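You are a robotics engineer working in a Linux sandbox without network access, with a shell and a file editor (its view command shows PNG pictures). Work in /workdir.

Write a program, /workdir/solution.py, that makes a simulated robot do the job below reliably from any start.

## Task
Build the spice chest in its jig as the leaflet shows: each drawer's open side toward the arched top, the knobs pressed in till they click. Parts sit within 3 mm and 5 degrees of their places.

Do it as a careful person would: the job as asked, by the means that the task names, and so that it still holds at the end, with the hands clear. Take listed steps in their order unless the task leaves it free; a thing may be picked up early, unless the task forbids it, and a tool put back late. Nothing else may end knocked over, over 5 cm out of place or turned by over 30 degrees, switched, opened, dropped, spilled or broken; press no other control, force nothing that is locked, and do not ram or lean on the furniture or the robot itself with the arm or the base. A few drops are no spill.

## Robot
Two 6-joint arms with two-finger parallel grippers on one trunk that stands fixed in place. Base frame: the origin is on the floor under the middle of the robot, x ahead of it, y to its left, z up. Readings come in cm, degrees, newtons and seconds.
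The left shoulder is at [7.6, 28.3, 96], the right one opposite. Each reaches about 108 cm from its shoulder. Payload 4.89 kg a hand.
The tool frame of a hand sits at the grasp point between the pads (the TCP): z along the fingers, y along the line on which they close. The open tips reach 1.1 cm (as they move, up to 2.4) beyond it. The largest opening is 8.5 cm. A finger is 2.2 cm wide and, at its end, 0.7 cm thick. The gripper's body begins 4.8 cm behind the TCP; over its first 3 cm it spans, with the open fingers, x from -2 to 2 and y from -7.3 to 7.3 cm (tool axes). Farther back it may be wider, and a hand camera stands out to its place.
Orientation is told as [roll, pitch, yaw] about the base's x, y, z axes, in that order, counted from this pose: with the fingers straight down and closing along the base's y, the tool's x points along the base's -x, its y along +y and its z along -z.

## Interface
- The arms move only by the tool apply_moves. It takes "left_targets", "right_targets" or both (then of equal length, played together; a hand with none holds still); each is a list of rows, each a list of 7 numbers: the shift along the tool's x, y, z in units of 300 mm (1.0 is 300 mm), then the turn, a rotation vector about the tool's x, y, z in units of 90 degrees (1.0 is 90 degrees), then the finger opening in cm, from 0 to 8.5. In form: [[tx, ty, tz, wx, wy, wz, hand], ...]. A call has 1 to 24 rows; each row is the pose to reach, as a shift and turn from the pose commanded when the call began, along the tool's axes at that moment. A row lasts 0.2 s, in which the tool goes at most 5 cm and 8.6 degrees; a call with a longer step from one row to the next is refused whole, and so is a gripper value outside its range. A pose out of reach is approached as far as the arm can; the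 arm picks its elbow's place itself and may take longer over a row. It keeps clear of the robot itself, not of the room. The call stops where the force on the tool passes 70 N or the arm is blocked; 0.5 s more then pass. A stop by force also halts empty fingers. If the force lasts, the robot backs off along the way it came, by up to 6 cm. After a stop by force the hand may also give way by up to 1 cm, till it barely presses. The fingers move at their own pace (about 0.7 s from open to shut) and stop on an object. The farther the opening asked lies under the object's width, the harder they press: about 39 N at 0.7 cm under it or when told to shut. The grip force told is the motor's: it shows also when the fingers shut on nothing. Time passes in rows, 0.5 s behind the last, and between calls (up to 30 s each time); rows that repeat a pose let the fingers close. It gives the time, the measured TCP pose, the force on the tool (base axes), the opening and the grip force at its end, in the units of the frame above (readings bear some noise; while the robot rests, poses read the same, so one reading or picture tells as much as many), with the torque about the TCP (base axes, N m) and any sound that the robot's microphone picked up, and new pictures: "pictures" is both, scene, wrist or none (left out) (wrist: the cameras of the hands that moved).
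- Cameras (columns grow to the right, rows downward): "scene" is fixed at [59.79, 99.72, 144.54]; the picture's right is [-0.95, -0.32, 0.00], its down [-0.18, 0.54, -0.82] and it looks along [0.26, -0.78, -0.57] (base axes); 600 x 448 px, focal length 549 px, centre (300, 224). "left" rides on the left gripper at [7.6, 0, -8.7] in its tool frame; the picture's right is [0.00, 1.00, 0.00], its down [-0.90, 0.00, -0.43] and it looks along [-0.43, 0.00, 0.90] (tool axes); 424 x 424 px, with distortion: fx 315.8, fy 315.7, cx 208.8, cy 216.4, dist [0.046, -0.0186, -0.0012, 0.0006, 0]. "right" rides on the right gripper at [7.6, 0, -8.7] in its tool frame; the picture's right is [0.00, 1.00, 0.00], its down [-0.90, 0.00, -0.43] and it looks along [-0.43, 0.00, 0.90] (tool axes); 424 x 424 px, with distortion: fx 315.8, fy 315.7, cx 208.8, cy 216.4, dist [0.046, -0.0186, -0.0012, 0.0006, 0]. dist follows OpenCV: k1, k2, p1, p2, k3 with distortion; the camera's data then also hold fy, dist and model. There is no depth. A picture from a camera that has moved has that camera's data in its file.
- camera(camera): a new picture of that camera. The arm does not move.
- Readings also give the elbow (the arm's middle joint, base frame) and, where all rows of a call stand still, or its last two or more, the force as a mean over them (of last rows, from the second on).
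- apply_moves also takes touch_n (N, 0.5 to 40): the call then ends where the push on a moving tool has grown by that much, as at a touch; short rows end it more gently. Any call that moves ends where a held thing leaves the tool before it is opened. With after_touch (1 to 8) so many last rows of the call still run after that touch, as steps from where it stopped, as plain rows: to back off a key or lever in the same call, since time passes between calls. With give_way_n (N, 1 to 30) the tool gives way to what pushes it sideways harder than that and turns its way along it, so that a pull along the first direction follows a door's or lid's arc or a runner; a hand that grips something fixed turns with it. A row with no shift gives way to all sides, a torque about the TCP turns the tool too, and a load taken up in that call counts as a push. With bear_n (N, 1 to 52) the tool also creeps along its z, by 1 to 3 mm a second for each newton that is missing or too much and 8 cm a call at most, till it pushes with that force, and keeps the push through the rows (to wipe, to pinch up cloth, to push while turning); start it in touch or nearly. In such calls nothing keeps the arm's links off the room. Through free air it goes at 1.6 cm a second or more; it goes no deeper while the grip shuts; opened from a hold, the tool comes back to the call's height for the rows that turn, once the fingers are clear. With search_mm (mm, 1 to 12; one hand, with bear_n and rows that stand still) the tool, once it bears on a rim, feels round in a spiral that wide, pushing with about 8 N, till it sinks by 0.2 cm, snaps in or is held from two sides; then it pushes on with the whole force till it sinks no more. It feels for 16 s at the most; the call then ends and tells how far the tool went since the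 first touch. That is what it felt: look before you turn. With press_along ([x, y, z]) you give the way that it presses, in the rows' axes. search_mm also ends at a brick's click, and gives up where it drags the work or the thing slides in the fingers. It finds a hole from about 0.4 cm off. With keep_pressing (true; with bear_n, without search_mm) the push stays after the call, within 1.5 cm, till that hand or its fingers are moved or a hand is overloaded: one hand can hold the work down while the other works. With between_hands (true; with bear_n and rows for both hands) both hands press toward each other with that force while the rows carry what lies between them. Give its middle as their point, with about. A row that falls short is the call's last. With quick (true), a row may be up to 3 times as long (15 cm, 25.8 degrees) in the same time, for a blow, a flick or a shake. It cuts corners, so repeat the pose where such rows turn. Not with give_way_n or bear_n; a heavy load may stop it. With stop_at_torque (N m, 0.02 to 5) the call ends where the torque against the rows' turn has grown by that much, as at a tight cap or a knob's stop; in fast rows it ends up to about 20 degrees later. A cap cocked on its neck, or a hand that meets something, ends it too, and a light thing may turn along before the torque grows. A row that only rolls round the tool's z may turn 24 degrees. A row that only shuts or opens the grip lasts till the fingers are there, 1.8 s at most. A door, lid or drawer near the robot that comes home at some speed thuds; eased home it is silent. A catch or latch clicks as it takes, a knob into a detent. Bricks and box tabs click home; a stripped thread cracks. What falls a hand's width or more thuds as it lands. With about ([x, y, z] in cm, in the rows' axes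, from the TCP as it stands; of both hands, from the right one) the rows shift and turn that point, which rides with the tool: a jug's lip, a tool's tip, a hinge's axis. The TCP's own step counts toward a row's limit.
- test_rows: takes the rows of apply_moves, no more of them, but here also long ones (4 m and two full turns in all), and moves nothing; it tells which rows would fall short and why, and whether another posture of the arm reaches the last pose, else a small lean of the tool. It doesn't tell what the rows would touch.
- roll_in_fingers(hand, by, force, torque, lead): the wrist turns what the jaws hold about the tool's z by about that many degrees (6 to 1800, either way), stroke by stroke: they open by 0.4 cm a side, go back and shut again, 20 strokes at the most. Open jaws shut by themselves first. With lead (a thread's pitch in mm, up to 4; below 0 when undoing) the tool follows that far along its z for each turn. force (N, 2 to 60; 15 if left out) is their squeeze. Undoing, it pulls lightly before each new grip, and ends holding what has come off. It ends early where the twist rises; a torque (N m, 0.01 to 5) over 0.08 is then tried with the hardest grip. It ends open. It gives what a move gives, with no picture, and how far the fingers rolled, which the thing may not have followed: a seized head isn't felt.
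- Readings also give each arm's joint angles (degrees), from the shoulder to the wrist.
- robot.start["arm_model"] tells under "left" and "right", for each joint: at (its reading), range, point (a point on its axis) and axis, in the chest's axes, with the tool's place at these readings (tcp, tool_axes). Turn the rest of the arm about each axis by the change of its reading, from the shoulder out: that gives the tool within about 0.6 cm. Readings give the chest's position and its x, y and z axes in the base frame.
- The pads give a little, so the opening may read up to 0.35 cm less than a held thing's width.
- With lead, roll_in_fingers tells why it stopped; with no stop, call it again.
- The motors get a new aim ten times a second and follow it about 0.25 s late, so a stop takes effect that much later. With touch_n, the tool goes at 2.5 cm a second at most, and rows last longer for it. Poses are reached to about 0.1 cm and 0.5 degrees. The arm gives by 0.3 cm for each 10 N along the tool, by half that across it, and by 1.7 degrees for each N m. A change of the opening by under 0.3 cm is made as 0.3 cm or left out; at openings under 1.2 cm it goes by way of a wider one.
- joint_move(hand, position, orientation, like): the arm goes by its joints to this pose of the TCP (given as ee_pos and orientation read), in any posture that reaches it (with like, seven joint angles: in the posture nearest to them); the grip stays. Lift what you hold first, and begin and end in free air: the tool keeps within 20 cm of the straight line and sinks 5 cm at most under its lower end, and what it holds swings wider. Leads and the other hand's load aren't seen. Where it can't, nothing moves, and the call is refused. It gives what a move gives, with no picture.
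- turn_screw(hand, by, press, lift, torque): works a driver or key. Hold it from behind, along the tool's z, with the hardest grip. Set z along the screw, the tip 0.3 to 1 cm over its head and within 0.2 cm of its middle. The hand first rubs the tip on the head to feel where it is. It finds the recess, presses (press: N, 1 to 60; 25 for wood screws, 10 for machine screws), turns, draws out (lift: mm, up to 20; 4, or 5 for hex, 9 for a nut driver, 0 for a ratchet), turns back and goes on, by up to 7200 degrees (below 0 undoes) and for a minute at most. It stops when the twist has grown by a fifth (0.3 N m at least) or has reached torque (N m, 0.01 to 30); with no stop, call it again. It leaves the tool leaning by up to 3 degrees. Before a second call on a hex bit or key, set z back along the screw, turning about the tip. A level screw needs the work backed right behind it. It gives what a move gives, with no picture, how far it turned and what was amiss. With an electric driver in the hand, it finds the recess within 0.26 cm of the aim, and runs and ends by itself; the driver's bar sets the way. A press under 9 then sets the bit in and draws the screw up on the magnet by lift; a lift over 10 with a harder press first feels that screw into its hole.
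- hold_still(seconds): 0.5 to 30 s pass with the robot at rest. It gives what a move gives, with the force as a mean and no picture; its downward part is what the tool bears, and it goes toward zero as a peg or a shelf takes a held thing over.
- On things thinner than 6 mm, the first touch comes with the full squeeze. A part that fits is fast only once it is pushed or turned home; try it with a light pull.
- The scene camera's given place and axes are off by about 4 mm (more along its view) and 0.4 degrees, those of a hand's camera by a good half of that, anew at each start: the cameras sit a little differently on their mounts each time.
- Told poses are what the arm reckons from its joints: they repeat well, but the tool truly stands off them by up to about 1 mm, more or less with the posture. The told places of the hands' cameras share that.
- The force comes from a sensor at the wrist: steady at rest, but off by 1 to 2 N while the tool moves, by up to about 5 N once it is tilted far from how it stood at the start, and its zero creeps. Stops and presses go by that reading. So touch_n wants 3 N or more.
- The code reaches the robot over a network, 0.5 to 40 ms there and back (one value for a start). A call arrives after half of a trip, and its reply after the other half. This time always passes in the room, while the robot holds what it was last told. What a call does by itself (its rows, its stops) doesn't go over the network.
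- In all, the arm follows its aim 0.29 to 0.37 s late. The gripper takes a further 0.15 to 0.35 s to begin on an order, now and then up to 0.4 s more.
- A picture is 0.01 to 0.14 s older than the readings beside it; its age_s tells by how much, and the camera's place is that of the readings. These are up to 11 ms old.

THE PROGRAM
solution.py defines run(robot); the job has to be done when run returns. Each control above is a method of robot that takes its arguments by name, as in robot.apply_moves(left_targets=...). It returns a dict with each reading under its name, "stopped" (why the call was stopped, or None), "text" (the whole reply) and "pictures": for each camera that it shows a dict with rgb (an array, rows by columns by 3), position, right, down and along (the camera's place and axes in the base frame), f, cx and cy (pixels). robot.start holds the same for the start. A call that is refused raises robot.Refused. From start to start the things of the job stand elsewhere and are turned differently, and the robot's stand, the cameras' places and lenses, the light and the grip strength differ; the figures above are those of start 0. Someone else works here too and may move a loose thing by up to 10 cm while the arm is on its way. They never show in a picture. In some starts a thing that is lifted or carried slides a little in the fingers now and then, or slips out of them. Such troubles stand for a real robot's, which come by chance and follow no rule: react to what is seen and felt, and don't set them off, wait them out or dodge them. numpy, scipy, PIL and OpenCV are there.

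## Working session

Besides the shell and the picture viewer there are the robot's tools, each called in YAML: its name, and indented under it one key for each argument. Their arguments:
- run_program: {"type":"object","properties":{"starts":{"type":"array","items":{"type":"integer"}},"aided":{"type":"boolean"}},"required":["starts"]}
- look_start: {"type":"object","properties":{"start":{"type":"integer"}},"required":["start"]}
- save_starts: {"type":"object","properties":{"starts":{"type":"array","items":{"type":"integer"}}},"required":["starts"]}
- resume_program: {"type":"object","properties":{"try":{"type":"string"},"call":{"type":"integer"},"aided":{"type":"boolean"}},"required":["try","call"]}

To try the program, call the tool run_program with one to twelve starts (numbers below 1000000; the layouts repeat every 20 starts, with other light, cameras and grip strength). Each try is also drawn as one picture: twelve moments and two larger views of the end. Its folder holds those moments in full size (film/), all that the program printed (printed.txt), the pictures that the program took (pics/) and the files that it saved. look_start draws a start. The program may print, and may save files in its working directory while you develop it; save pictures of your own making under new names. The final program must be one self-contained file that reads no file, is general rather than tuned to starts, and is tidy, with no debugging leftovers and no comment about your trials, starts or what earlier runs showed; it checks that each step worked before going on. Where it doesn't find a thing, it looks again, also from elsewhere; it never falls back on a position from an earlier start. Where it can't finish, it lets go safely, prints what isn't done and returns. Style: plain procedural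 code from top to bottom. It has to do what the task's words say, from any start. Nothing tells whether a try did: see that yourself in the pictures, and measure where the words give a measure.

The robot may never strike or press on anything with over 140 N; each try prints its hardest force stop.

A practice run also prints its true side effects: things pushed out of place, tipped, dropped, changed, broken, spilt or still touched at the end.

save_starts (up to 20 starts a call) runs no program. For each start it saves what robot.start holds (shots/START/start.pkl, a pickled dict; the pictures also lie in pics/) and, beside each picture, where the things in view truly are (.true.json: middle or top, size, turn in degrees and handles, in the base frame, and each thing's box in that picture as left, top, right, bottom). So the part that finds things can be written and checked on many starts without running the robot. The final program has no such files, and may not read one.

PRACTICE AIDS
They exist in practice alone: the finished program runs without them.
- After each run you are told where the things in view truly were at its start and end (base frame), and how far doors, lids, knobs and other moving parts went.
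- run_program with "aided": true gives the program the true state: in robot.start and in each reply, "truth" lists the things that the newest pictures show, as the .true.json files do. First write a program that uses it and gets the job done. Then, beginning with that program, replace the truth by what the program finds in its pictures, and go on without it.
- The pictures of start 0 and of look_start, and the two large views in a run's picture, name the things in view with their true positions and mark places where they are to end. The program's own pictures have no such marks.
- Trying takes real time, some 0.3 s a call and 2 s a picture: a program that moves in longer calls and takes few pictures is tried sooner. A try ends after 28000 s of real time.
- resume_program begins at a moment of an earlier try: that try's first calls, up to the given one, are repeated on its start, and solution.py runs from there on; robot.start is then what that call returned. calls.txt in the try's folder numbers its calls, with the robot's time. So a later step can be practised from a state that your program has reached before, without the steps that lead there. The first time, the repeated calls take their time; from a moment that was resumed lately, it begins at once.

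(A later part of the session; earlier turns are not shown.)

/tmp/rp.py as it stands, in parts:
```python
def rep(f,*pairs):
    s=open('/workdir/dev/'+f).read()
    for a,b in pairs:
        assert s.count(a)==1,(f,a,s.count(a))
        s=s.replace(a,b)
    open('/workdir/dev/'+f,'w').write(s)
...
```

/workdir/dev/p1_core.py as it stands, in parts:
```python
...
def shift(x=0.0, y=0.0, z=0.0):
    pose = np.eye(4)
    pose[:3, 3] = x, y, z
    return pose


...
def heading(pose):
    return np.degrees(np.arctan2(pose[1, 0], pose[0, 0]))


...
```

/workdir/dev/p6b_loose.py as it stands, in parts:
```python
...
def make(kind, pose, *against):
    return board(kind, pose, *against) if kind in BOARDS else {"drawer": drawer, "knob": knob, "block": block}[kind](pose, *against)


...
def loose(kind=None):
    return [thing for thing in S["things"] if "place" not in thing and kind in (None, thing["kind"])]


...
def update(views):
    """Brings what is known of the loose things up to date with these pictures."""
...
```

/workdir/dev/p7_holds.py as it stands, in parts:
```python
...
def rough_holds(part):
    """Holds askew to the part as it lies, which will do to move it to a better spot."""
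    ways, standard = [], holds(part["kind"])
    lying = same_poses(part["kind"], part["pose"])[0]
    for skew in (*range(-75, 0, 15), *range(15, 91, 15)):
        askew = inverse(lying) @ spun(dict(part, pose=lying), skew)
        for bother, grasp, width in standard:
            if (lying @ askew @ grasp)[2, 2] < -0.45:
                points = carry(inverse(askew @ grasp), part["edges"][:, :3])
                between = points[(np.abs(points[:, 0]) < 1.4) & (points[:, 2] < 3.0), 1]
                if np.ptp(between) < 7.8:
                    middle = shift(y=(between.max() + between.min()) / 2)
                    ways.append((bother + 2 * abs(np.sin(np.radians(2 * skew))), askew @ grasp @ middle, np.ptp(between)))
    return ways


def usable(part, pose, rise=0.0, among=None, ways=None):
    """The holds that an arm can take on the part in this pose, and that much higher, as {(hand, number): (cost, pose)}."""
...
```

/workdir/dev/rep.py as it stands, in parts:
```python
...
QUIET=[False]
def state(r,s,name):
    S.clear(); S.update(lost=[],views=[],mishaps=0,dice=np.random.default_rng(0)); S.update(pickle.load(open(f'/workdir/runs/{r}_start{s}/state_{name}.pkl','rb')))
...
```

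```bash
cd /workdir/dev; cat p8_steps.py
```

```text
# ---------------------------------------------------------------- taking parts and setting them in

CELLS = [(x, y) for x in (2.85, -2.85) for y in (7.7, 0.0, -7.7)]
KNOB_RISE = 1.6
# The leaflet's steps: the kind of part, and its places as x, y and heading in the back board's axes.
STEPS = [("side", [(0, SIDE_Y + 0.015, 180)]), ("side", [(0, -SIDE_Y - 0.015, 0)]),
         ("end", [(END_X, 0, 90)]), ("end", [(-END_X, 0, -90)]), ("shelf", [(0, 0, 90), (0, 0, -90)]),
         ("divider", [(0, DIVIDER_Y, 0), (0, DIVIDER_Y, 180)]), ("divider", [(0, -DIVIDER_Y, 0), (0, -DIVIDER_Y, 180)]),
         ("drawer", [(x, y, -90) for x, y in CELLS]), ("knob", [(x, y, 0) for x, y in CELLS])]


def open_places():
    """The kind of part and the free places of the first step that is not done."""
    for kind, spots in STEPS:
        height = CHEST_HEIGHT + KNOB_RISE * (kind == "knob")
        places = [shift(x, y, height) @ turn(Z, yaw) for x, y, yaw in spots if (kind, x, y) not in S["placed"]]
        if places:
            return kind, places
    return None, []


def footprint(part, pose):
    half = np.abs(pose[:2, :3]) @ part["hull"][1]
    return pose[:2, 3] - half, pose[:2, 3] + half


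def seat_of(part, place):
    """Where the part belongs, given how the boards that guide it truly stand; place is in the back board's axes."""
    if part["kind"] == "knob":
        holes = [other["pose"][:3, 3] for other in S["placed"].values() if other["kind"] == "drawer"]
        hole = min(holes, key=lambda hole: np.linalg.norm(hole - (S["back"]["pose"] @ place)[:3, 3]))
        return shift(*hole) @ shift(z=KNOB_RISE) @ turn(Z, heading(place))
    low, high = footprint(part, place)
    rows, wants = list(np.diag([0.3, 0.3, 3.0])), [0.0] * 3
    for other in S["placed"].values():
        other_low, other_high = footprint(other, other["place"])
        a, b = np.maximum(low - 0.25, other_low), np.minimum(high + 0.25, other_high)
        if other is not part and other["kind"] in BOARDS and np.all(a < b):
            for point in (0.8 * a + 0.2 * b, 0.2 * a + 0.8 * b):
                moved = carry(inverse(S["back"]["pose"]) @ other["pose"] @ inverse(other["place"]), (*point, CHEST_HEIGHT))
                x, y = point - place[:2, 3]
                weight = 1 / np.maximum(b - a, 0.5)
                rows += [weight[0] * np.array([1, 0, -y]), weight[1] * np.array([0, 1, x])]
                wants += list(weight * (moved[:2] - point))
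    x, y, yaw = np.linalg.lstsq(np.array(rows), wants, rcond=None)[0]
    return S["back"]["pose"] @ shift(x, y) @ place @ turn(Z, np.degrees(yaw))


def with_part(room, part, pose):
    middle, half = part["hull"]
    return np.vstack([room[0], [inverse(pose @ middle)]]), np.vstack([room[1], half]), room[2]


def board_grasp(part, seat):
    """The least awkward hold on a board's top edge that suits both the rack and its seat."""
    room = obstacles("left", [part, "unseen"])
    at_rack, at_seat = with_part(room, part, part["pose"]), with_part(room, part, seat)
    offsets = {"divider": (2.85, -2.85), "side": (0, 2.9, -2.9)}.get(part["kind"], (0, 1.8, -1.8, 6, -6, 8, -8))
    options = [(abs(tilt) / 12 + abs(offset) / 3 + 1.2 * (1.5 - depth) + abs(lean), tilt, offset, depth, flip, lean)
               for tilt in range(-48, 49, 4) for offset in offsets
               for depth in (1.5, 1.0, 0.3, -0.4) for flip in (0, 180) for lean in (0, 2, 4, 5, 6, 7, 8, 9, 10)]
    away = np.sign(part["pose"][:3, 1] @ (part["pose"][:3, 3] - S["shoulder"]["left"]))
    slot = shift(z=4.5)
    for _, tilt, offset, depth, flip, lean in sorted(options):
        grasp = shift(offset, 0, -depth) @ turn(Y, tilt) @ turn(Z, flip) @ DOWN
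        tool = part["pose"] @ inverse(slot) @ turn(X, away * lean) @ slot @ grasp
        if joints_of("left", tool, 13.0) is not None and joints_of("left", lifted(seat @ grasp, 10.0), 15.0) is not None and all(
                clearance("left", pose, width, space, ignore_other=True) > 0.15 - 0.02 * lean
                for pose, width, space in ((tool, 2.4 + 0.04 * lean, at_rack), (seat @ grasp, 2.2, at_seat), (lifted(seat @ grasp, 10.0), 1.0, room))):
            dbg("grasp", part["kind"], "tilt", tilt, "offset", offset, "depth", depth, "flip", flip, "lean", lean)  #DBG
            return grasp, inverse(part["pose"]) @ tool, 2.4 + 0.04 * lean
    raise Trouble("no hold on the board suits both its ends of the way")


def check_held(hand):
    part = S["held"][hand]
    if opening(hand) < 0.5 or part["bound for"] is not None and abs(opening(hand) - part["width"]) > 0.45:
        raise Trouble(f"the {part['kind']} is not rightly in the fingers")


def take(hand, part, grasp, width, place=None, approach=None, wide=None):
    """Looks at the part once more from just above, closes on it and lifts it, bound for that place or for none."""
    approach, kind = grasp if approach is None else approach, part["kind"]
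    back = shift(*upward(part["pose"] @ grasp) * (2.0 if kind == "knob" else 4.2))
    set_grip(hand, wide or open_width(width))
    travel(hand, drawn_back(hand, back @ part["pose"] @ approach, 1.5 if kind == "knob" else 2.3))
    before = part["pose"]  #DBG
    there = refit([look(hand)], part, 0.45, (-2, 0, 2), 15)
    dbg("before pick", kind, hand, part["score"], part["seen"], (part["pose"] - before)[:3, 3], rotvec(part["pose"] @ inverse(before)))  #DBG
    if not there:
        lose(part)
        raise Trouble(f"the {kind} is not where it was")
    if kind == "knob":
        part["pose"] = min(same_poses(kind, part["pose"]), key=lambda pose: apart(pose @ grasp, S["command"][hand])[1])
    tool = part["pose"] @ approach
    if settle(hand, line(S["command"][hand], back @ tool, 1.0) + line(back @ tool, tool, 0.45), touch_n=7.0):
        dbg("met", S["reading"]["stopped"], force(hand), (tool_pose(hand) - tool)[:3, 3])  #DBG
        settle(hand, line(S["command"][hand], back @ tool, 0.5))
        lose(part)
        raise Trouble("the fingers met something on their way down")
    set_grip(hand, 0.0)
    dbg("gripped", opening(hand), force(hand), torque(hand), (tool_pose(hand) - tool)[:3, 3])  #DBG
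    part.update({"grasp": grasp, "width": width - 0.1, "bound for": place, "taken from": part["pose"]})
    S["held"][hand] = part
    check_held(hand)
    out = shift(*upward(tool) * (2.0 if kind in BOARDS else 3.0)) @ tool
    stopped = settle(hand, line(tool, out, 0.5) + line(out, drawn_back(hand, out, 4.0 if kind == "knob" else 8.5), 1.5), touch_n=15.0)
    dbg("lifted", stopped, opening(hand), force(hand))  #DBG
    if stopped:
        raise Trouble(f"the {kind} is caught")
    check_held(hand)


def let_go(hand):
    set_grip(hand, open_width(opening(hand)))
    S["held"][hand] = None
    settle(hand, line(S["command"][hand], drawn_back(hand, S["command"][hand], 5.5), 1.2))


def put_down(hand, pose):
    """Sets the held part down on the bench till it touches."""
    tool = pose @ S["held"][hand]["grasp"]
    travel(hand, lifted(tool, 4.0))
    check_held(hand)
    stopped = play(hand, line(lifted(tool, 4.0), lifted(tool, 0.5), 0.45) + [lifted(tool, z) for z in (0.3, 0.15, 0.05, 0, 0, 0)], touch_n=4.0)
    dbg("put down", stopped is not None, tool[:3, 3], (tool_pose(hand) - tool)[:3, 3], force(hand))  #DBG
    let_go(hand)


def put_aside(hand):
    """Sets the held part down on a free spot, as it hangs in the fingers; a board is stood on its edge."""
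    part, room = S["held"][hand], obstacles(hand)
    hanging = turn(Z, heading(part["pose"])) if part["kind"] in BOARDS else part["pose"]
    middle, half = hull_of(dict(part, pose=hanging))
    hanging = shift(*(np.abs(middle[2, :3]) @ half * Z - middle[:3, 3])) @ hanging
    options = [(strain(hand, pose @ part["grasp"]) + 0.1 * order + abs(yaw) / 200, pose)
               for order, spot in enumerate(free_spots(part)) for yaw in range(-180, 180, 15)
               for pose in [shift(*spot) @ turn(Z, yaw) @ hanging]]
    for cost, pose in sorted(options, key=lambda option: option[0]):
        if cost < np.inf and clearance(hand, lifted(pose @ part["grasp"], 0.3), open_width(opening(hand)), room, ignore_other=True) > 0.0:
            put_down(hand, pose)
            part["bound for"] = None
            return lose(part)
    raise Trouble(f"there is no room to put the {part['kind']} down")


def renew(views):
    """Takes the pictures again; each keeps what has been learnt of its camera's true place."""
    views[:] = [dict(look(view["name"]), nudge=view["nudge"]) for view in views]
    return views


def measure_held(hand, views):
    """Fits the held part and the chest to the same pictures, and learns how the part sits in the fingers."""
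    part, tool = S["held"][hand], tool_pose(hand)
    closing = part["grasp"][:3, 1]
    square = np.round(closing) if part["kind"] != "knob" else unit(closing * (1, 1, 0))
    part["pose"] = tool @ inverse(turn(np.degrees(np.cross(closing, square))) @ part["grasp"])
    before = part["pose"]  #DBG
    chest = [S["back"], *S["placed"].values()]
    far, swing, grain = {"knob": (0.6, 5.0, 0.1), "drawer": (1.5, 2.5, 0.15)}.get(part["kind"], (1.8, 1.2, 0.15))
    part["spread"] = spread(0.3, 0.15, 0.3, 0.15, 3 * swing, 0.2, part["grasp"])
    pivot, stayed, slid = tool @ shift(z=1.0), dict(part), dict(part)
    poses = [lifted(pivot @ turn(Y, k * swing) @ inverse(pivot) @ part["pose"], -sag * far / 1.8) for k in range(-6, 7) for sag in range(5)]
    search(views, slid, chest, poses, (unit(np.cross(tool[:3, 1], Z)) * far, Z * far / 3.6), grain)
    for guess in (stayed, slid):
        fit([dict(view) for view in views], [guess], (4, 3, 2), chest, loose=0.8)
    part["pose"] = (slid if slid["score"] > stayed["score"] + 0.02 else stayed)["pose"]
    fit(views, [part, *chest], (4, 3, 2, 1.5), loose=0.8)
    step = inverse(before) @ part["pose"]  #DBG
    dbg("held", part["score"], part["seen"], step[:3, 3], rotvec(step), stayed["score"], slid["score"], [round(b["score"], 1) for b in chest if b["seen"] > 30 and b["score"] < 0.7])  #DBG
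    if part["score"] < (0.6 if part["kind"] == "knob" else 0.4):
        raise Trouble(f"the {part['kind']} in the fingers was not made out")
    part["grasp"] = inverse(part["pose"]) @ tool


def watch(hand, part, seat, entry):
    """Brings the other hand's camera to where it sees the held part meet its place."""
    watcher, kind = OTHER[hand], part["kind"]
    booked = [lifted(seat, z) @ part["grasp"] for z in (DROP if kind == "drawer" else 0, entry + 1)]
    target = carry(lifted(seat, entry + 0.4) @ part["hull"][0], (0, 0, -part["hull"][1][2]))
    side = -1 if watcher == "left" else 1
    best = {"knob": 50, "drawer": 40}.get(kind, 65 if abs(seat[0, 0]) > 0.7 else 15)
    yaws = side * np.array(sorted(range(-20, 101, 10), key=lambda yaw: abs(yaw - best)))
    screens = hand_boxes(booked[1], part["width"])
    for some in (yaws[:5], yaws):
        view = look_at(watcher, target, 21.0 if kind == "knob" else 28.0, some, (58, 50, 42) if kind == "knob" else (50, 42, 58), booked=booked, screens=screens)
        if view:
            return [view]
    return []


def entry_of(kind):
    """How far above its seat a part meets its guides."""
    return {"side": 0.7, "knob": 0.9}.get(kind, CHEST_HEIGHT)


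def set_in(hand):
    """Lowers the held part into its place, as far as the fingers can go with it, and lets go."""
    part = S["held"][hand]
    place, entry, lowest = part["bound for"], entry_of(part["kind"]), {"drawer": DROP, "knob": 0.2}.get(part["kind"], 0.0)
    seat = seat_of(part, place)
    part.update(make(part["kind"], part["pose"], {"drawer": BRIGHT, "knob": DARK}.get(part["kind"], EITHER)))
    travel(hand, drawn_back(hand, lifted(seat, entry) @ part["grasp"], 3.0 if part["kind"] == "knob" else 4.2))
    check_held(hand)
    views = watch(hand, part, seat, entry) + [look(hand)]
    measure_held(hand, views)
    for attempt, (dx, dy) in enumerate([(0, 0), (0, 0), (0.06, 0), (-0.06, 0), (0, 0.06), (0, -0.06)]):
        hover = lifted(seat_of(part, place), entry + 0.7) @ part["grasp"]
        settle(hand, line(S["command"][hand], lifted(hover, 0.6), 1.0) + [lifted(hover, 0.3), hover], touch_n=6.0)
        check_held(hand)
        free, free_torque = force(hand), torque(hand)
        measure_held(hand, renew(views))
        seat = seat_of(part, place)
        miss = inverse(lifted(seat, entry + 0.7)) @ part["pose"]  #DBG
        dbg("aim off", miss[:3, 3], rotvec(miss), "seat", (inverse(S["back"]["pose"]) @ seat)[:3, 3])  #DBG
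        tool = seat @ shift(dx, dy) @ part["grasp"]
        way = [lifted(tool, entry + z) for z in (0.5, 0.3, 0.15, 0, -0.1, -0.2, -0.3, -0.4, -0.5, -0.5, -0.5, -0.5)]
        stopped = play(hand, way, touch_n=12.0)
        push, twisting = force(hand) - free, (torque(hand) - free_torque) @ tool[:3, 1]
        miss = inverse(lifted(seat, entry - 0.5)) @ part["pose"]  #DBG
        dbg("probe", attempt, stopped, push, twisting, miss[:3, 3], rotvec(miss))  #DBG
        check_held(hand)
        if not stopped and push[2] < 2.2 and abs(twisting) < 0.2:
            if entry > 2.0:
                stopped = settle(hand, line(way[-1], lifted(tool, entry - 1.3), 0.3), touch_n=6.0)
                measure_held(hand, renew(views))
                miss = inverse(lifted(seat, entry - 1.3)) @ part["pose"]  #DBG
                dbg("inside", stopped is not None, miss[:3, 3], rotvec(miss), force(hand) - free)  #DBG
                tool = seat_of(part, place) @ part["grasp"]
                play(hand, [lifted(tool, entry - 1.3)] * 2)
            way = line(S["command"][hand], lifted(tool, lowest + 0.2), 0.35) + [lifted(tool, lowest + z) for z in (0.1, 0, 0, 0, 0)]
            stopped = play(hand, way, touch_n=7.0)
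            dbg("down", stopped is not None, (inverse(seat) @ part["pose"])[:3, 3], force(hand) - free, torque(hand) - free_torque)  #DBG
            let_go(hand)
            S["views"] = renew(views)
            return note_placed(part, place)
        settle(hand, line(S["command"][hand], lifted(tool, entry + 1.2), 0.5))
    raise Trouble(f"the {part['kind']} does not go in")


def press(point, newtons):
    """Presses straight down on a point with shut fingers."""
    options = []
    for hand, tilt, turned, flip in itertools.product(OTHER, range(0, 46, 5), (0, -20, 20), (0, 180)):
        stance = shift(*point) @ turn(Z, bearing(hand, point) + turned) @ turn(Y, -tilt) @ turn(Z, flip) @ DOWN
        tool = stance @ shift(1.1 * np.sign(np.round(stance[2, 0], 3)), 0, -tip_reach(0.0))
        distance, angle = apart(tool, S["command"][hand])
        options.append((strain(hand, tool) + tilt / 8 + distance / 30 + angle / 200, hand, tool))
    for cost, hand, tool in sorted(options, key=lambda option: option[0]):
        if cost < np.inf and clearance(hand, lifted(tool, 1.5), 0.0, obstacles(hand), ignore_other=True) > 0.5:
            set_grip(hand, 0.0)
            travel(hand, lifted(tool, 1.5))
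            way = [lifted(tool, z) for z in (1.1, 0.7, 0.4, *np.linspace(0.2, -0.8 - newtons / 18, 21))]
            stopped = play(hand, way, touch_n=newtons)
            dbg("press", hand, rotvec(tool @ inverse(DOWN)), stopped is not None, (tool_pose(hand) - tool)[:3, 3], force(hand), S["heard"])  #DBG
            settle(hand, line(S["command"][hand], drawn_back(hand, tool, 3.0), 1.0))
            return
    raise Trouble("no hand can press there")


def measure_seated(part, views):
    """Measures how a part stands in its place: its highest point and how far that is over where it belongs, or None twice."""
    chest = [S["back"]] + [other for other in S["placed"].values() if other is not part]
    seat = seat_of(part, part["place"])
    if part["kind"] != "knob":
        heights = np.r_[0, np.arange(0.15, max(part["pose"][2, 3] - seat[2, 3], 0) + 0.7, 0.15)]
        tilts = (0,) if part["kind"] == "drawer" or heights[-1] < 1 else (0, -1, 1, -2, 2)
        search(views, part, chest, [lifted(seat, z) @ turn(Y, tilt) for z in heights for tilt in tilts], (0.15 * X,), 0.15)
    part["spread"] = spread(0.1, 0.1, 0.2, 1.0, 0.5, 0.5)
    fit(views, [part, *chest], (4, 3, 2, 1.5), loose=0.8)
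    part["spread"] = SEATED
    miss = inverse(S["back"]["pose"] @ part["place"]) @ part["pose"]  #DBG
    dbg("PLACED", part["kind"], part["place"][:2, 3], part["score"], part["seen"], miss[:3, 3], rotvec(miss))  #DBG
    if part["score"] < 0.5 or part["seen"] < 25:
        return None, None
    reach = {"knob": 0.0, "drawer": 1.8}.get(part["kind"], part["hull"][1][0] - 3.0)
    tops = carry(part["pose"], [(end * reach, 0, 0) for end in (1, -1)])
    top = tops[np.argmax(tops[:, 2])]
    return top + 0.7 * Z * (part["kind"] == "knob"), top[2] - seat[2, 3]


def chest_views(point, change=0):
    """A picture from each hand of this point of the chest."""
    yaws = np.roll([45, 60, 30, 15], change)
    views = [look_at(hand, point, 26.0, INWARD[hand] * yaws, np.roll((45, 55, 35), change)) for hand in OTHER]
    return [view for view in views if view]


def note_placed(part, place):
    part.update(place=place, sure=False)
    S["placed"][(part["kind"], *place[:2, 3])] = part
    S["heard"] = ""


def note_loose(part):
    del S["placed"][(part["kind"], *part.pop("place")[:2, 3])]
    part.update(make(part["kind"], part["pose"]))


def make_sure(part):
    """Sees to it that a part is right down in its place, and a knob clicked in."""
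    pushes, unseen = [30.0, 35.0, 42.0, 50.0], 0
    while True:
        views, S["views"] = S["views"] or chest_views(part["pose"][:3, 3], unseen), []
        top, proud = measure_seated(part, views)
        if top is None:
            unseen += 1
            if unseen > 2:
                note_loose(part)
                lose(part)
                raise Trouble(f"the {part['kind']} was not made out in its place")
        elif proud < 0.15 and (part["kind"] != "knob" or not pushes):
            break
        elif not pushes:
            note_loose(part)
            raise Trouble(f"the {part['kind']} does not go home")
        else:
            press(top, pushes.pop(0))
            if part["kind"] == "knob" and ("snap" in S["heard"] or "click" in S["heard"]):
                part["pose"] = lifted(part["pose"], -proud)
                break
    part["sure"], S["mishaps"] = True, 0
    checkpoint(str(len(S["placed"])))  #DBG


# ---------------------------------------------------------------- fetching parts

def take_anyhow(part):
    """Takes the part in any hold at all, so as to put it aside."""
    ways = rough_holds(part)
    picks = usable(part, part["pose"], ways=ways) if ways else {}
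    if not picks:
        raise Trouble(f"the {part['kind']} cannot be taken as it lies")
    hand, number = min(picks, key=lambda key: picks[key][0])
    part["pose"] = picks[hand, number][1]
    dbg("plan rough", part["kind"], hand, part["pose"][:3, 3], picks[hand, number][0], ways[number][2])  #DBG
    take(hand, part, *ways[number][1:])


def fetch_board(kind, places):
    """Takes up the board that has to be turned least for its place."""
    part, place = min(itertools.product(loose(kind), places), key=lambda pair: abs(wrap(heading(S["back"]["pose"] @ pair[1]) - heading(pair[0]["pose"]))))
    grasp, approach, wide = board_grasp(part, seat_of(part, place))
    take("left", part, grasp, 2 * BOARDS[kind][1], place, approach, wide)


def fetch(kind, places):
    """Takes up a drawer or a knob for one of the places or, if no hold suits that, brings it to lie better."""
    _, part, place = pairing(loose(kind), places)[0]
    part = inspect(part)
    place = next((place for _, other, place in pairing(loose(kind), places) if other is part), place)
    picks, seats = usable(part, part["pose"]), {} if part.get("doubt") else seat_holds(part, place)
    key, rest = best_of(picks, seats)[1], None
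    if key is None:
        key, rest = resting_place(part, picks, seats)
    if key is None:
        return take_anyhow(part)
    hand, (_, grasp, width) = key[0], holds(kind)[key[1]]
    part["pose"] = picks[key][1]
    dbg("plan", kind, hand, part["pose"][:3, 3], "tilt", np.degrees(np.arccos(-(part["pose"] @ grasp)[2, 2])), np.degrees(np.arccos(-grasp[2, 2])), "camera up", grasp[2, 0], width, "via", None if rest is None else rest[:3, 3], place[:2, 3])  #DBG
    if rest is None:
        spin = heading(seats[key][1]) - heading(place) if kind == "knob" else 0.0
        take(hand, part, grasp, width, place @ turn(Z, spin))
    else:
        take(hand, part, grasp, width)
        put_down(hand, rest)
```

```bash
cd /workdir/dev; cat p9_run.py dbg.py safe.py; cat rep.py; cat mk.sh sum.sh lg.sh; cat /tmp/rp.py
```

```text
# ---------------------------------------------------------------- mishaps

def seek(part):
    """Looks round the spot where a part was last known to be, till one more of its kind shows."""
    kind, count, views = part["kind"], len(loose(part["kind"])), []
    middle = hull_of(part)[0][:3, 3] * (1, 1, 0) + (BENCH + 3.0) * Z
    for _ in range(4):
        view = look_closely(middle, lambda sight: 2 * abs(sight[2] - 0.85), views, [], (34, 40))
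        views += [view] if view else []
        if len(views) >= 2:
            update(views)
            if len(loose(kind)) > count:
                break
    dbg("seek", kind, len(loose(kind)) > count, len(views))  #DBG
    S["lost"] = [other for other in S["lost"] if other is not part]
    if kind in BOARDS: raise RuntimeError("board lost")  #DBG


def recover():
    """After a mishap: finds out whether a part is still in the fingers, and gets the hands clear."""
    for hand in OTHER:
        part, rise = S["held"][hand], 6.0 * (S["command"][hand][2, 3] < BENCH + 20)
        if part is not None:
            play(hand, [S["command"][hand]] * 5)
            if opening(hand) < 0.5:
                dbg("LOST", part["kind"], opening(hand), tool_pose(hand)[:3, 3], part["pose"][:3, 3])  #DBG
                S["held"][hand] = None
                lose(part)
            else:
                middle, half = hull_of(part)
                rise = BENCH + BACK_TOP + CHEST_HEIGHT + 2.0 - middle[2, 3] + np.abs(middle[2, :3]) @ half
                if abs(opening(hand) - part["width"]) > 0.45 or S["mishaps"] % 3 == 0:
                    part["bound for"] = None
        if rise > 0:
            settle(hand, line(S["command"][hand], drawn_back(hand, S["command"][hand], rise), 1.0), touch_n=25.0)


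# ---------------------------------------------------------------- the job

def next_step():
    """Does the next thing that is to be done. Returns whether the chest is finished."""
    hand = next((hand for hand in OTHER if S["held"][hand] is not None), None)
    unsure = [part for part in S["placed"].values() if not part["sure"]]
    kind, places = open_places()
    if hand and S["held"][hand]["bound for"] is None:
        put_aside(hand)
    elif hand:
        set_in(hand)
    elif S["lost"]:
        seek(S["lost"][0])
    elif unsure:
        make_sure(unsure[0])
    elif not places:
        return True
    elif not loose(kind):
        look_over([kind])
        if not loose(kind):
            raise Trouble(f"no {kind} is to be seen")
    elif kind in BOARDS:
        fetch_board(kind, places)
    else:
        fetch(kind, places)
    return False


def build():
    """Works through the leaflet, and goes at a step afresh after each mishap."""
    upset = False
    for _ in range(200):
        try:
            if upset:
                recover()
            upset = False
            if next_step():
                return
        except (Trouble, S["robot"].Refused) as trouble:
            dbg("TROUBLE", trouble, S["reading"]["stopped"])  #DBG
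            upset = True
            S["mishaps"] += 1
            if S["mishaps"] > 9:
                raise
    raise Trouble("the work does not come to an end")


def run(robot):
    begin(robot)
    survey()
    travel("left", rest_pose("left"))
    look_over(["block", "drawer"])
    del S["fixtures"]["unseen"]
    checkpoint("survey")  #DBG
    build()
    for hand in OTHER:
        travel(hand, rest_pose(hand))
    dbg("DONE")  #DBG
import pickle, time
np.set_printoptions(precision=2,suppress=True,linewidth=200)
_n=[0]
_log=open('log.txt','w')
def dbg(*a):
    def f(x):
        if isinstance(x,(float,np.floating)): return f'{x:.2f}'
        if isinstance(x,(list,tuple)): return '('+' '.join(map(f,x))+')'
        return str(x)
    print(f"{S['reading']['time']:.0f}s p{_n[0]}",*map(f,a),flush=True,file=_log)
def keep(view,picture):
    _n[0]+=1
    p=dict(picture); p['hand']=view['name']; p['tools']={k:tool_pose(k) for k in OTHER}; p['open']={k:opening(k) for k in OTHER}
    p['mount']=dict(S['mount']); p['things']=[(t['kind'],t['pose']) for t in S['things']]; p['back']=S['back']['pose'] if 'back' in S else None
    pickle.dump(p,open(f'v{_n[0]:03d}.pkl','wb')); view['n']=_n[0]
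def checkpoint(name):
    pickle.dump({k:v for k,v in S.items() if k not in('robot','reading')},open(f'state_{name}.pkl','wb'))
    dbg('CHECKPOINT',name)
def restore(robot,f):
    S.update(pickle.load(open(f,'rb'))); S['robot']=robot; S['reading']=robot.start
def attempt0(step,*a):
    for k in range(4):
        try: return step(*a)
        except Trouble as t:
            dbg('TROUBLE',t,S['reading']['stopped'])
            if any(p is not None for p in S['held'].values()): raise
    raise Trouble('gave up')
_run=run
def run(robot):
    try: _run(robot)
    except BaseException as e:
        import traceback
        dbg('CRASH',repr(e)); traceback.print_exc(file=open('tb.txt','w'))
exec(open('/workdir/dev/sim.py').read())
def dbg(*a):
    def f(x):
        if isinstance(x,(float,np.floating)): return f'{x:.2f}'
        if isinstance(x,(list,tuple)): return '('+' '.join(map(f,x))+')'
        return str(x)
    if not QUIET[0]: print(*map(f,a))
QUIET=[False]
def state(r,s,name):
    S.clear(); S.update(lost=[],views=[],mishaps=0,dice=np.random.default_rng(0)); S.update(pickle.load(open(f'/workdir/runs/{r}_start{s}/state_{name}.pkl','rb')))
def vw(r,s,n): return load(f'/workdir/runs/{r}_start{s}/v{n:03d}.pkl')
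def crop(v,bodies,pt,half=45,sc=4):
    im=draw(v,bodies,sc); c=423-project(v,np.array([pt]))[0]; x,y=np.clip(c,half,424-half).astype(int)
    return im[(y-half)*sc:(y+half)*sc,(x-half)*sc:(x+half)*sc]
def pose_reading(v):
    r={}
    for h in OTHER:
        T=v['p']['tools'][h]; r[h+'_ee_pos']=T[:3,3]; r[h+'_orientation']=Rotation.from_matrix((T@DOWN)[:3,:3]).as_euler('xyz',degrees=True); r[h+'_grip_width']=v['p']['open'][h]
        S['command'][h]=T; S['grip'][h]=v['p']['open'][h]
    S['reading']=r
def held_from(v,kind,hand,against):
    T=v['p']['tools'][hand]
    p=min([p for k,p in v['p']['things'] if k==kind],key=lambda p:np.linalg.norm(p[:3,3]-T[:3,3]))
    part=make(kind,p,against); part['grasp']=inverse(p)@T; S['held'][hand]=part; return part
cd /workdir/dev; cat p[0-9]*_*.py dbg.py $1 > ../solution.py; python3 -m pyflakes ../solution.py 2>/dev/null || python3 -m py_compile ../solution.py
for d in /workdir/runs/$1_start*; do n=$(basename $d); echo "== $n: $(grep -c CHECKPOINT $d/log.txt) steps $(tail -1 $d/log.txt | cut -c1-70) $(grep -c 'probe [1-9]' $d/log.txt) reprobes $(grep -c ' press ' $d/log.txt) presses $(grep -c 'plan rough' $d/log.txt) rough $(grep -c 'via \[' $d/log.txt) via"; sh /workdir/dev/lg.sh $n | grep "TROUBLE\|LOST\|probe [3-9]\|EVENT\|seek" | grep -v "EVENT snap" | sed 's/stopped in row.*//; s/ None$//' | cut -c1-130 | head -${2:-8}; done
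# lg.sh run [from-pattern] [to-pattern]: log without the noise
grep -v "find .* False" /workdir/runs/$1/log.txt | sed 's/  */ /g; s/\[ /[/g; s/ \]/]/g' | awk -v a="${2:-.}" -v b="${3:-zzzz}" '$0~a{f=1} f{print} f&&$0~b{exit}' | cut -c1-${W:-190}
def rep(f,*pairs):
    s=open('/workdir/dev/'+f).read()
    for a,b in pairs:
        assert s.count(a)==1,(f,a,s.count(a))
        s=s.replace(a,b)
    open('/workdir/dev/'+f,'w').write(s)
def cut(f,a,b,new):
    s=open('/workdir/dev/'+f).read()
    assert s.count(a)==1,(f,a,s.count(a))
    i=s.index(a); j=s.index(b,i+1) if b else len(s)
    open('/workdir/dev/'+f,'w').write(s[:i]+new+s[j:])
```

```bash
cd /workdir/dev; mkdir -p old/c4; cp p[0-9]*_*.py old/c4/; cat sim.py; cat /tmp/t7.py; cat ov2.py; ls /workdir/runs | tail -12; df -h /workdir | tail -1
```

```text
# offline world from the truth files
exec(open('/workdir/dev/off.py').read())
for f in sorted(glob.glob('/workdir/dev/p[5-9]*_*.py')): exec(open(f).read())
import json,time,types
def dbg(*a): pass
def truth(s):
    T={}
    for f in glob.glob(f'/workdir/shots/{s}/pics/*.true.json'):
        for t in json.load(open(f))['things']: T[(t['name'],tuple(t['centre']))]=t
    return list(T.values())
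def world(s,jy,leaf=(20,0)):
    st=pickle.load(open(f'/workdir/shots/{s}/start.pkl','rb'))
    begin(types.SimpleNamespace(start=st))
    S['command']['right']=rest_pose('right')
    back=back_board(shift(85,jy,BENCH+BACK_TOP)); S['back']=back
    K={'divider':'divider','side board':'side','end board':'end','notched shelf board':'shelf'}
    for t in truth(s):
        c=t['centre']
        if t['name'] in K: S['things'].append(board(K[t['name']],shift(c[0],c[1],t['foot_top_z'][1])@turn(Z,t['yaw'])))
        if t['name']=='spice drawer': S['things'].append(drawer(shift(c[0],c[1],81.2)@turn(Z,t['yaw'])))
    S['fixtures'].update(bench=box((59.5,-130,0),(200,130,BENCH)),jig=box((-10.6,-16,-BACK_TOP),(12.5,16,-1.5),back['pose']),back=box((-9.4,-14.4,-BACK_TOP),(12.2,14.4,0),back['pose']),
       leaflet=box((-1.6,-21.5,-9),(30.2,21.5,.3),shift(85+leaf[0],jy+leaf[1],75.3)@turn(Y,-60)))
def jig_y(s):
    v=startview(s,'scene'); S.setdefault('mount',{}); 
    m=is_wood(v)
    sc,j=best_match(level_map([v],[m],76.3),back_pattern,19.0,(0,))
    return j[1,3]
exec(open('/workdir/dev/rep.py').read())
for r,s,cp in (('023',40,'16'),('023',46,'16'),('023',49,'11'),('023',48,'12')):
    state(r,s,cp); QUIET[0]=True
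    for t in loose():
        if t['kind'] in('knob','drawer'):
            t.update(make(t['kind'],t['pose']))
            t0=time.time(); p=usable(t,t['pose']); 
            line_=f"{s} {t['kind']} {t['pose'][:3,3].round(1)} {len(p)}"
            if len(p)<3:
                ways=rough_holds(t); q=usable(t,t['pose'],ways=ways)
                line_+=f' rough {len(ways)} {len(q)}'
                for k in sorted(q,key=lambda k:q[k][0])[:2]:
                    T=q[k][1]@ways[k[1]][1]; line_+=f' | {k[0]} {q[k][0]:.1f} w{ways[k[1]][2]:.1f} tilt {np.degrees(np.arccos(-T[2,2])):.0f}'
            print(line_,f'{time.time()-t0:.1f}s')
k=knob(shift(80,-30,74.7)@turn(Y,180)); S['things']=[t for t in S['things'] if 'place' in t]+[k]; print('on head',len(usable(k,k['pose'])))
# ov2.py scale cols run:n ... overlay over several runs
exec(open('/workdir/dev/off.py').read())
def bodies_of(v):
    out=[back_board(v['p']['back'])] if v['p']['back'] is not None else []
    for k,p in v['p']['things']: out.append(board(k,p,EITHER) if k in BOARDS else globals()[k](p))
    return out
sc=float(sys.argv[1]); cols=int(sys.argv[2]); ims=[]
for a in sys.argv[3:]:
    r,s,n=a.split(':'); v=load(f'/workdir/runs/{r}_start{s}/v{int(n):03d}.pkl'); S['mount']=v['p']['mount']
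    ims.append(draw(v,bodies_of(v) if sc>0 else [],abs(sc)))
grid(ims,cols)
023_start46
023_start48
023_start49
023_start50
024_start40
024_start42
024_start44
024_start45
024_start46
024_start48
024_start49
024_start50
/dev/vda        252G  5.7G   76G   7% /
```

View /workdir/start0/pics/000_scene.png

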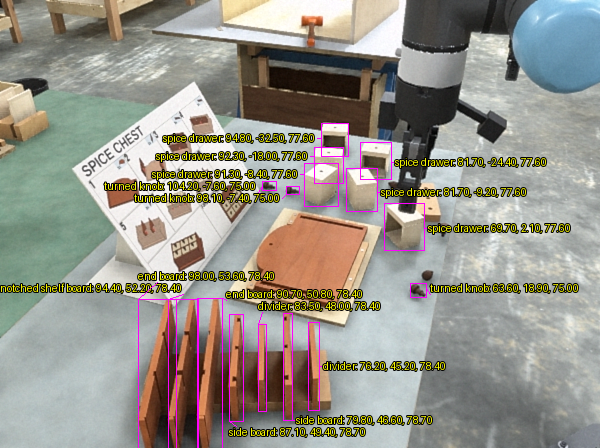

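```bash
cd /workdir/dev; cat off.py; cat > /tmp/t8.py <<'E'
exec(open('/workdir/dev/rep.py').read())
state('024',46,'18'); QUIET[0]=True
for t in loose():
    if t['kind'] in('knob','block'):
        t.update(make(t['kind'],t['pose'])); print(t['kind'],t['pose'][:3,3],t['pose'][:3,2],heading(t['pose']))
        if t['kind']=='block': continue
        t0=time.time(); p=usable(t,t['pose']); print(len(p))
        ways=rough_holds(t); q=usable(t,t['pose'],ways=ways); print(len(ways),len(q),time.time()-t0)
        for k in sorted(q,key=lambda k:q[k][0])[:4]:
            T=q[k][1]@ways[k[1]][1]; print(f' | {k[0]} {q[k][0]:.1f} w{ways[k[1]][2]:.1f} tilt {np.degrees(np.arccos(-T[2,2])):.0f}',T[:3,3],T[:3,1])
E
python3 /tmp/t8.py; W=170 sh lg.sh 024_start46 "CHECKPOINT 18" | head -24
```

```text
import pickle,glob,sys,os
exec(open('/workdir/dev/p1_core.py').read()); exec(open('/workdir/dev/p2_vision.py').read())
np.set_printoptions(precision=3,suppress=True,linewidth=160)
S['mount']={k:np.eye(4) for k in('left','right','scene')}
def load(f):
    p=pickle.load(open(f,'rb')); v=make_view(p['hand'],p); v['p']=p; v['file']=os.path.basename(f); return v
def ortho(v,frame,w,h,res):
    xs=np.arange(w,-w,-res); ys=np.arange(h,-h,-res)
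    P=np.stack([*np.meshgrid(xs,ys,indexing='ij'),np.zeros((len(xs),len(ys)))],-1)
    return sample(v['rgb'],project(v,carry(frame,P)))
def save(im,f='/tmp/a.png'): cv2.imwrite(f,np.clip(im,0,255).astype(np.uint8)[:,:,::-1])
exec(open('/workdir/dev/p3_fit.py').read())
_load=load
def load(f):
    v=_load(f); p=v['p']
    for h in OTHER: v['blockers']+=hand_boxes(p['tools'][h],p['open'][h])
    return v
def draw(v,bodies,scale=2,reach=2):
    im=cv2.resize(v['rgb'],None,fx=scale,fy=scale,interpolation=cv2.INTER_CUBIC)
    for b in bodies:
        if not len(b['edges']): continue
        idx,t,a,w=find_edges(v,b,boxes_of([o for o in bodies if o is not b]),reach)
        if not len(idx): continue
        px=project(v,carry(b['pose'],b['edges'][idx,:3])); m=np.abs(((t-px)*a).sum(1))
        for q,mm,ww in zip(px,m,w):
            cv2.circle(im,tuple(np.round(((q+.5)*scale-.5)*16).astype(int)),16,(0,255,0) if mm<.8 and ww>.1 else (0,0,255),-1,cv2.LINE_AA,4)
    return im[::-1,::-1] if v['name']!='scene' else im
def grid(ims,cols,f='/tmp/a.png'):
    ims=list(ims)
    while len(ims)%cols: ims.append(np.zeros_like(ims[0]))
    save(np.vstack([np.hstack(ims[i:i+cols]) for i in range(0,len(ims),cols)]),f)
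def edge_stats(views,body,others,groups,reach=2):
    """mean outward offset (cm) of the found edges for each group of outline rows"""
    acc={}
    for v in views:
        idx,t,a,w=find_edges(v,body,others,reach)
        if not len(idx): continue
        P=carry(body['pose'],body['edges'][idx,:3]); px=project(v,P)
        inn=np.cross(body['edges'][idx,6:9],body['edges'][idx,3:6])@body['pose'][:3,:3].T
        g=((project(v,P+0.01*inn)-px)*a).sum(1)*100
        m=((t-px)*a).sum(1)
        for i,mm,gg,ww in zip(idx,m,g,w):
            if ww>.3: acc.setdefault(groups[i],[]).append((mm,gg))
    out={}
    for k,l in acc.items():
        l=np.array(l); out[k]=(-np.median(l[:,0]/l[:,1]),len(l),np.std(l[:,0]))
    return out
def dimfit(views,bodies,reaches,mounts,loose=0.3,intr=False,gs=0.2):
    """like fit, with a free outward offset per edge group (body['groups']), optional height offset ('hgroups') and lens"""
    keys=sorted({g for b in bodies for g in b['groups'] if g}|{g for b in bodies for g in b.get('hgroups',[]) if g})
    tot=np.zeros(len(keys))
    blocks=[(b,'pose',b['pose'],b['spread']) for b in bodies]+[(v,'nudge',np.eye(4),loose*spread(.1,.1,.1,.15,.15,.15)) for v in views]+[(S['mount'],n,np.eye(4),spread(.25,.25,.3,.3,.3,.3)) for n in mounts]
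    nb=6*len(blocks); N=nb+len(keys)+4*len(mounts); it=np.zeros(4*len(mounts))
    for b in bodies:
        G=np.zeros((len(b['edges']),3,len(keys)))
        for i,g in enumerate(b['groups']):
            if g: G[i,:,keys.index(g)]+=np.cross(b['edges'][i,3:6],b['edges'][i,6:9])
        for i,g in enumerate(b.get('hgroups',[])):
            if g: G[i,:,keys.index(g)]+=b['edges'][i,6:9]
        b['G']=G
    for reach in reaches:
        found=[(v,b,find_edges(view,body,[o for o in bodies if o is not body],reach)) for v,view in enumerate(views) for b,body in enumerate(bodies) if len(body['edges'])]
        for _ in range(3):
            w=np.concatenate([b[3]**-2 for b in blocks]+[np.full(len(keys),gs**-2.)]+[np.array([3,3,3,.03])**-2.*(1 if intr else 1e8)]*len(mounts))
            M=np.diag(w); pull=-w*np.concatenate([untwist(inverse(f)@o[k]) for o,k,f,_ in blocks]+[tot,it]); ms=[]
            for v,b,(index,targets,across,weight) in found:
                if not len(index): continue
                view,body=views[v],bodies[b]
                rel=inverse(camera_pose(view))@body['pose']; own=body['edges'][index,:3]; local=carry(rel,own); px=to_pixels(view,local)
                miss=((targets-px)*across).sum(1)
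                g=np.stack([((to_pixels(view,local+1e-3*e)-px)*across).sum(1)*1e3 for e in np.eye(3)],1); t=g@rel[:3,:3]
                J=np.zeros((len(index),N)); bc=-np.c_[g,np.cross(local,g)]
                J[:,6*b:6*b+6]=np.c_[t,np.cross(own,t)]; k=len(bodies)+v; J[:,6*k:6*k+6]=bc
                if view['name'] in mounts:
                    m=mounts.index(view['name']); k=len(bodies)+len(views)+m; J[:,6*k:6*k+6]=bc
                    xy=local[:,:2]/local[:,2:]; o=nb+len(keys)+4*m
                    J[:,o]=(xy*across).sum(1); J[:,o+1:o+3]=across; J[:,o+3]=316*(xy*across).sum(1)*(xy**2).sum(1)
                J[:,nb:nb+len(keys)]=np.einsum('ni,nik->nk',t,body['G'][index])
                tr=2*weight/(1+(miss/max(.35,.3*reach))**2)**2/max(1,reach/2)**2
                M+=J.T@(J*tr[:,None]); pull+=J.T@(miss*tr); ms.append(miss[weight>.3])
            d=np.linalg.solve(M,pull)
            for (o,k,_,_),s in zip(blocks,d[:nb].reshape(-1,6)): o[k]=o[k]@twist(s)
            dk=d[nb:nb+len(keys)]; tot+=dk
            for b in bodies: b['edges'][:,:3]+=b['G']@dk
            di=d[nb+len(keys):]; it+=di
            for view in views:
                if view['name'] in mounts:
                    a=di[4*mounts.index(view['name']):][:4]; view['lens']+=np.array([[a[0],0,a[1]],[0,a[0],a[2]],[0,0,0]]); view['dist'][0]+=a[3]
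    sd=np.sqrt(np.diag(np.linalg.inv(M))); ms=np.concatenate(ms)
    print('mad px',np.median(np.abs(ms))*1.48,'inl',np.mean(np.abs(ms)<.8),'intr',it,sd[nb+len(keys):])
    print('  '.join(f'{k}:{tot[i]:+.3f}({sd[nb+i]:.3f})' for i,k in enumerate(keys)))
    for m,h in enumerate(mounts):
        k=6*(len(bodies)+len(views)+m); print(h,S['mount'][h][:3,3],rotvec(S['mount'][h]),'sd',sd[k:k+3],np.degrees(sd[k+3:k+6]))
    n=np.array([np.r_[v['nudge'][:3,3],rotvec(v['nudge'])] for v in views]); print('nudge rms',np.sqrt((n**2).mean(0)))
def mount0():
    S['mount']['left']=shift(.191,-.238,.075)@turn(np.array([-.056,.293,-.292])); S['mount']['right']=shift(-.009,.044,.298)@turn(np.array([-.095,.449,-.357]))
def gridlines(im,n):
    im=im.copy()
    for i in range(0,im.shape[0],n): im[i,::6]=255
    for i in range(0,im.shape[1],n): im[::6,i]=255
    return im
def tri(obs):
    A=np.zeros((3,3)); b=np.zeros(3)
    for v,px in obs:
        d=unit(rays(v,[px])[0]); P=np.eye(3)-np.outer(d,d); A+=P; b+=P@camera_pose(v)[:3,3]
    return np.linalg.solve(A,b)
def startview(s,c):
    st=pickle.load(open(f'/workdir/shots/{s}/start.pkl','rb')); return make_view(c,st['pictures'][c])
exec(open('/workdir/dev/p4_parts.py').read())
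block [ 73.898 -24.132  76.149] [-0.005  0.008  1.   ] -0.2254785471246917
knob [ 73.1   -32.459  75.074] [-0.975  0.198  0.099] 170.6052768412071
0
1254 12 0.6833291053771973
 | right 0.2 w3.3 tilt 2 [ 73.855 -33.16   76.839] [-0.98   0.199  0.   ]
 | right 0.3 w3.3 tilt 9 [ 73.811 -33.381  76.754] [-0.98   0.199  0.   ]
 | right 0.3 w3.3 tilt 2 [ 73.855 -33.16   76.839] [ 0.98  -0.199 -0.   ]
 | right 0.4 w3.3 tilt 9 [ 73.811 -33.381  76.754] [ 0.98  -0.199 -0.   ]
1253s p197 CHECKPOINT 18
1253s p197 pairing ((50.00))
1257s p198 find knob True 0.77 95.00 1 [73.16 -32.22 75.07] 146.03 0.15
1261s p199 find knob True 0.65 159.00 2 [73.1 -32.2 75.06] 158.55 0.03
1261s p199 pairing ((50.00))
1261s p199 TROUBLE the knob cannot be taken as it lies None
1270s p199 pairing ((50.00))
1273s p200 find knob True 0.67 94.00 1 [73.17 -32.22 75.07] 157.43 0.20
1277s p201 find knob True 0.67 165.00 2 [73.09 -32.19 75.05] 101.68 0.02
1277s p201 pairing ((50.00))
1277s p201 TROUBLE the knob cannot be taken as it lies None
1282s p201 pairing ((50.00))
1287s p202 find knob True 0.74 94.00 1 [73.23 -32.23 75.07] 169.67 0.19
1293s p203 find knob True 0.68 155.00 2 [73.11 -32.2 75.08] 146.03 0.03
1293s p203 pairing ((50.00))
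1293s p203 TROUBLE the knob cannot be taken as it lies None
1298s p203 pairing ((50.00))
1303s p204 find knob True 0.76 97.00 1 [73.21 -32.23 75.07] 170.53 0.17
1308s p205 find knob True 0.69 162.00 2 [73.12 -32.21 75.06] 139.12 0.03
1308s p205 pairing ((50.00))
1308s p205 TROUBLE the knob cannot be taken as it lies None
1313s p205 pairing ((50.00))
1317s p206 find knob True 0.74 96.00 1 [73.19 -32.24 75.07] 152.95 0.19
1321s p207 find knob True 0.72 152.00 2 [73.12 -32.21 75.11] 88.82 0.01
```

```bash
cd /workdir/dev; python3 - <<'E'
exec(open('/tmp/rp.py').read())
rep('p7_holds.py',("""                if np.ptp(between) < 7.8:
                    middle = shift(y=(between.max() + between.min()) / 2)
                    ways.append((bother + 2 * abs(np.sin(np.radians(2 * skew))), askew @ grasp @ middle, np.ptp(between)))
""","""                if np.ptp(between) < 7.8:
                    ways += [(bother + 2 * abs(np.sin(np.radians(2 * skew))) + 2 * abs(x),
                              askew @ grasp @ shift(x, (between.max() + between.min()) / 2), np.ptp(between)) for x in (0, 0.5, -0.5)]
"""))
E
cat >> /tmp/t8.py <<'E'
t=[t for t in loose('knob')][0]; t['pose'][:3,3]=73.15,-32.19,75.07
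t0=time.time(); ways=rough_holds(t); q=usable(t,t['pose'],ways=ways); print(len(ways),len(q),time.time()-t0)
for k in sorted(q,key=lambda k:q[k][0])[:4]:
    T=q[k][1]@ways[k[1]][1]; print(f' | {k[0]} {q[k][0]:.1f} w{ways[k[1]][2]:.1f} tilt {np.degrees(np.arccos(-T[2,2])):.0f}',T[:3,3],T[:3,1])
E
python3 /tmp/t8.py | tail -5; W=170 sh lg.sh 024_start46 "p13[89]" "p146" | head -40
```

```text
3762 14 1.8163411617279053
 | right 0.8 w3.3 tilt 2 [ 73.806 -33.381  76.819] [-0.98   0.199  0.   ]
 | right 0.8 w3.3 tilt 6 [ 73.853 -33.148  76.939] [-0.98   0.199  0.   ]
 | right 0.8 w3.3 tilt 9 [ 73.762 -33.596  76.668] [-0.98   0.199  0.   ]
 | right 0.8 w3.3 tilt 2 [ 73.806 -33.381  76.819] [ 0.98  -0.199 -0.   ]
781s p138 PLACED drawer [2.85 7.7] 1.00 94.00 [0. -0. 0.04] [-0.09 -0.01 0.01]
781s p138 CHECKPOINT 13
781s p138 pairing ((3.00 3.00 2.00 3.00 2.00 2.00) (3.00 3.00 3.00 3.00 3.00 3.00) (50.00 50.00 50.00 50.00 50.00 50.00) (50.00 50.00 50.00 50.00 50.00 50.00) (3.00 3.00 
785s p139 find knob True 0.94 104.00 1 [85.3 -28.21 75.06] 135.43 0.31
790s p140 find knob True 0.97 176.00 2 [85.28 -28.22 75.13] 142.68 0.30
790s p140 find knob True 0.60 75.00 1 [87.85 -12.4 75.08] -74.48 0.29
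790s p140 pairing ((3.00 3.00 3.00 3.00 3.00 3.00) (50.00 50.00 50.00 50.00 50.00 50.00) (50.00 50.00 50.00 50.00 50.00 50.00) (3.00 3.00 3.00 3.00 3.00 3.00) (3.00 3.00 
790s p140 plan knob right [85.28 -28.22 75.13] tilt 34.76 37.50 camera up 0.61 2.00 via None [-2.85 0.]
801s p141 before pick knob right 1.00 48.00 [0.17 -0.06 -0.03] [-0.11 2.86 -0.04]
806s p141 gripped 1.95 [1.32 0.41 0.46] [-0.18 0.24 -0.12] [-0.04 0.01 0.02]
809s p141 lifted None 1.95 [1.6 0.72 -0.02]
816s p142 held 0.97 31.00 [-0.06 0.05 -0.02] [-0. 2.54 -0.] 0.97 0.96 ()
827s p143 held 0.97 31.00 [-0.02 0.02 -0.01] [-0. -0.24 -0.] 0.97 0.94 (0.60 0.60)
827s p143 aim off [-0.02 0.05 -0.01] [-0. -0.19 -0.1] seat [-2.84 -0.02 8.82]
830s p143 probe 0 None [-0.64 0. 5.06] 0.07 [-0.02 0.07 0.3] [0.08 0.01 -0.06]
834s p144 held 0.97 31.00 [0.02 -0.01 0.02] [-0. -0.87 -0.] 0.97 0.96 (0.50 0.70)
834s p144 aim off [0.01 0.04 -0.] [-0. -1.07 -0.1] seat [-2.84 -0.02 8.83]
837s p144 probe 1 None [-1.04 -0.2 5.32] 0.08 [0.03 0.04 0.31] [-0. 0.23 -0.1]
840s p145 held 1.00 30.00 [-0.04 -0.01 0.02] [-0. 0.84 -0.] 0.97 0.83 (0.50)
840s p145 aim off [-0.08 -0.04 -0.03] [-0.08 0.87 -0.15] seat [-2.84 -0.04 8.83]
844s p145 probe 2 None [-0.52 -0.1 5.31] 0.00 [0.01 0.05 0.33] [-0.16 0.37 -0.09]
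847s p146 held 0.97 31.00 [0.03 0.01 -0.02] [-0. 0.37 -0.] 0.97 0.96 (0.50)
```

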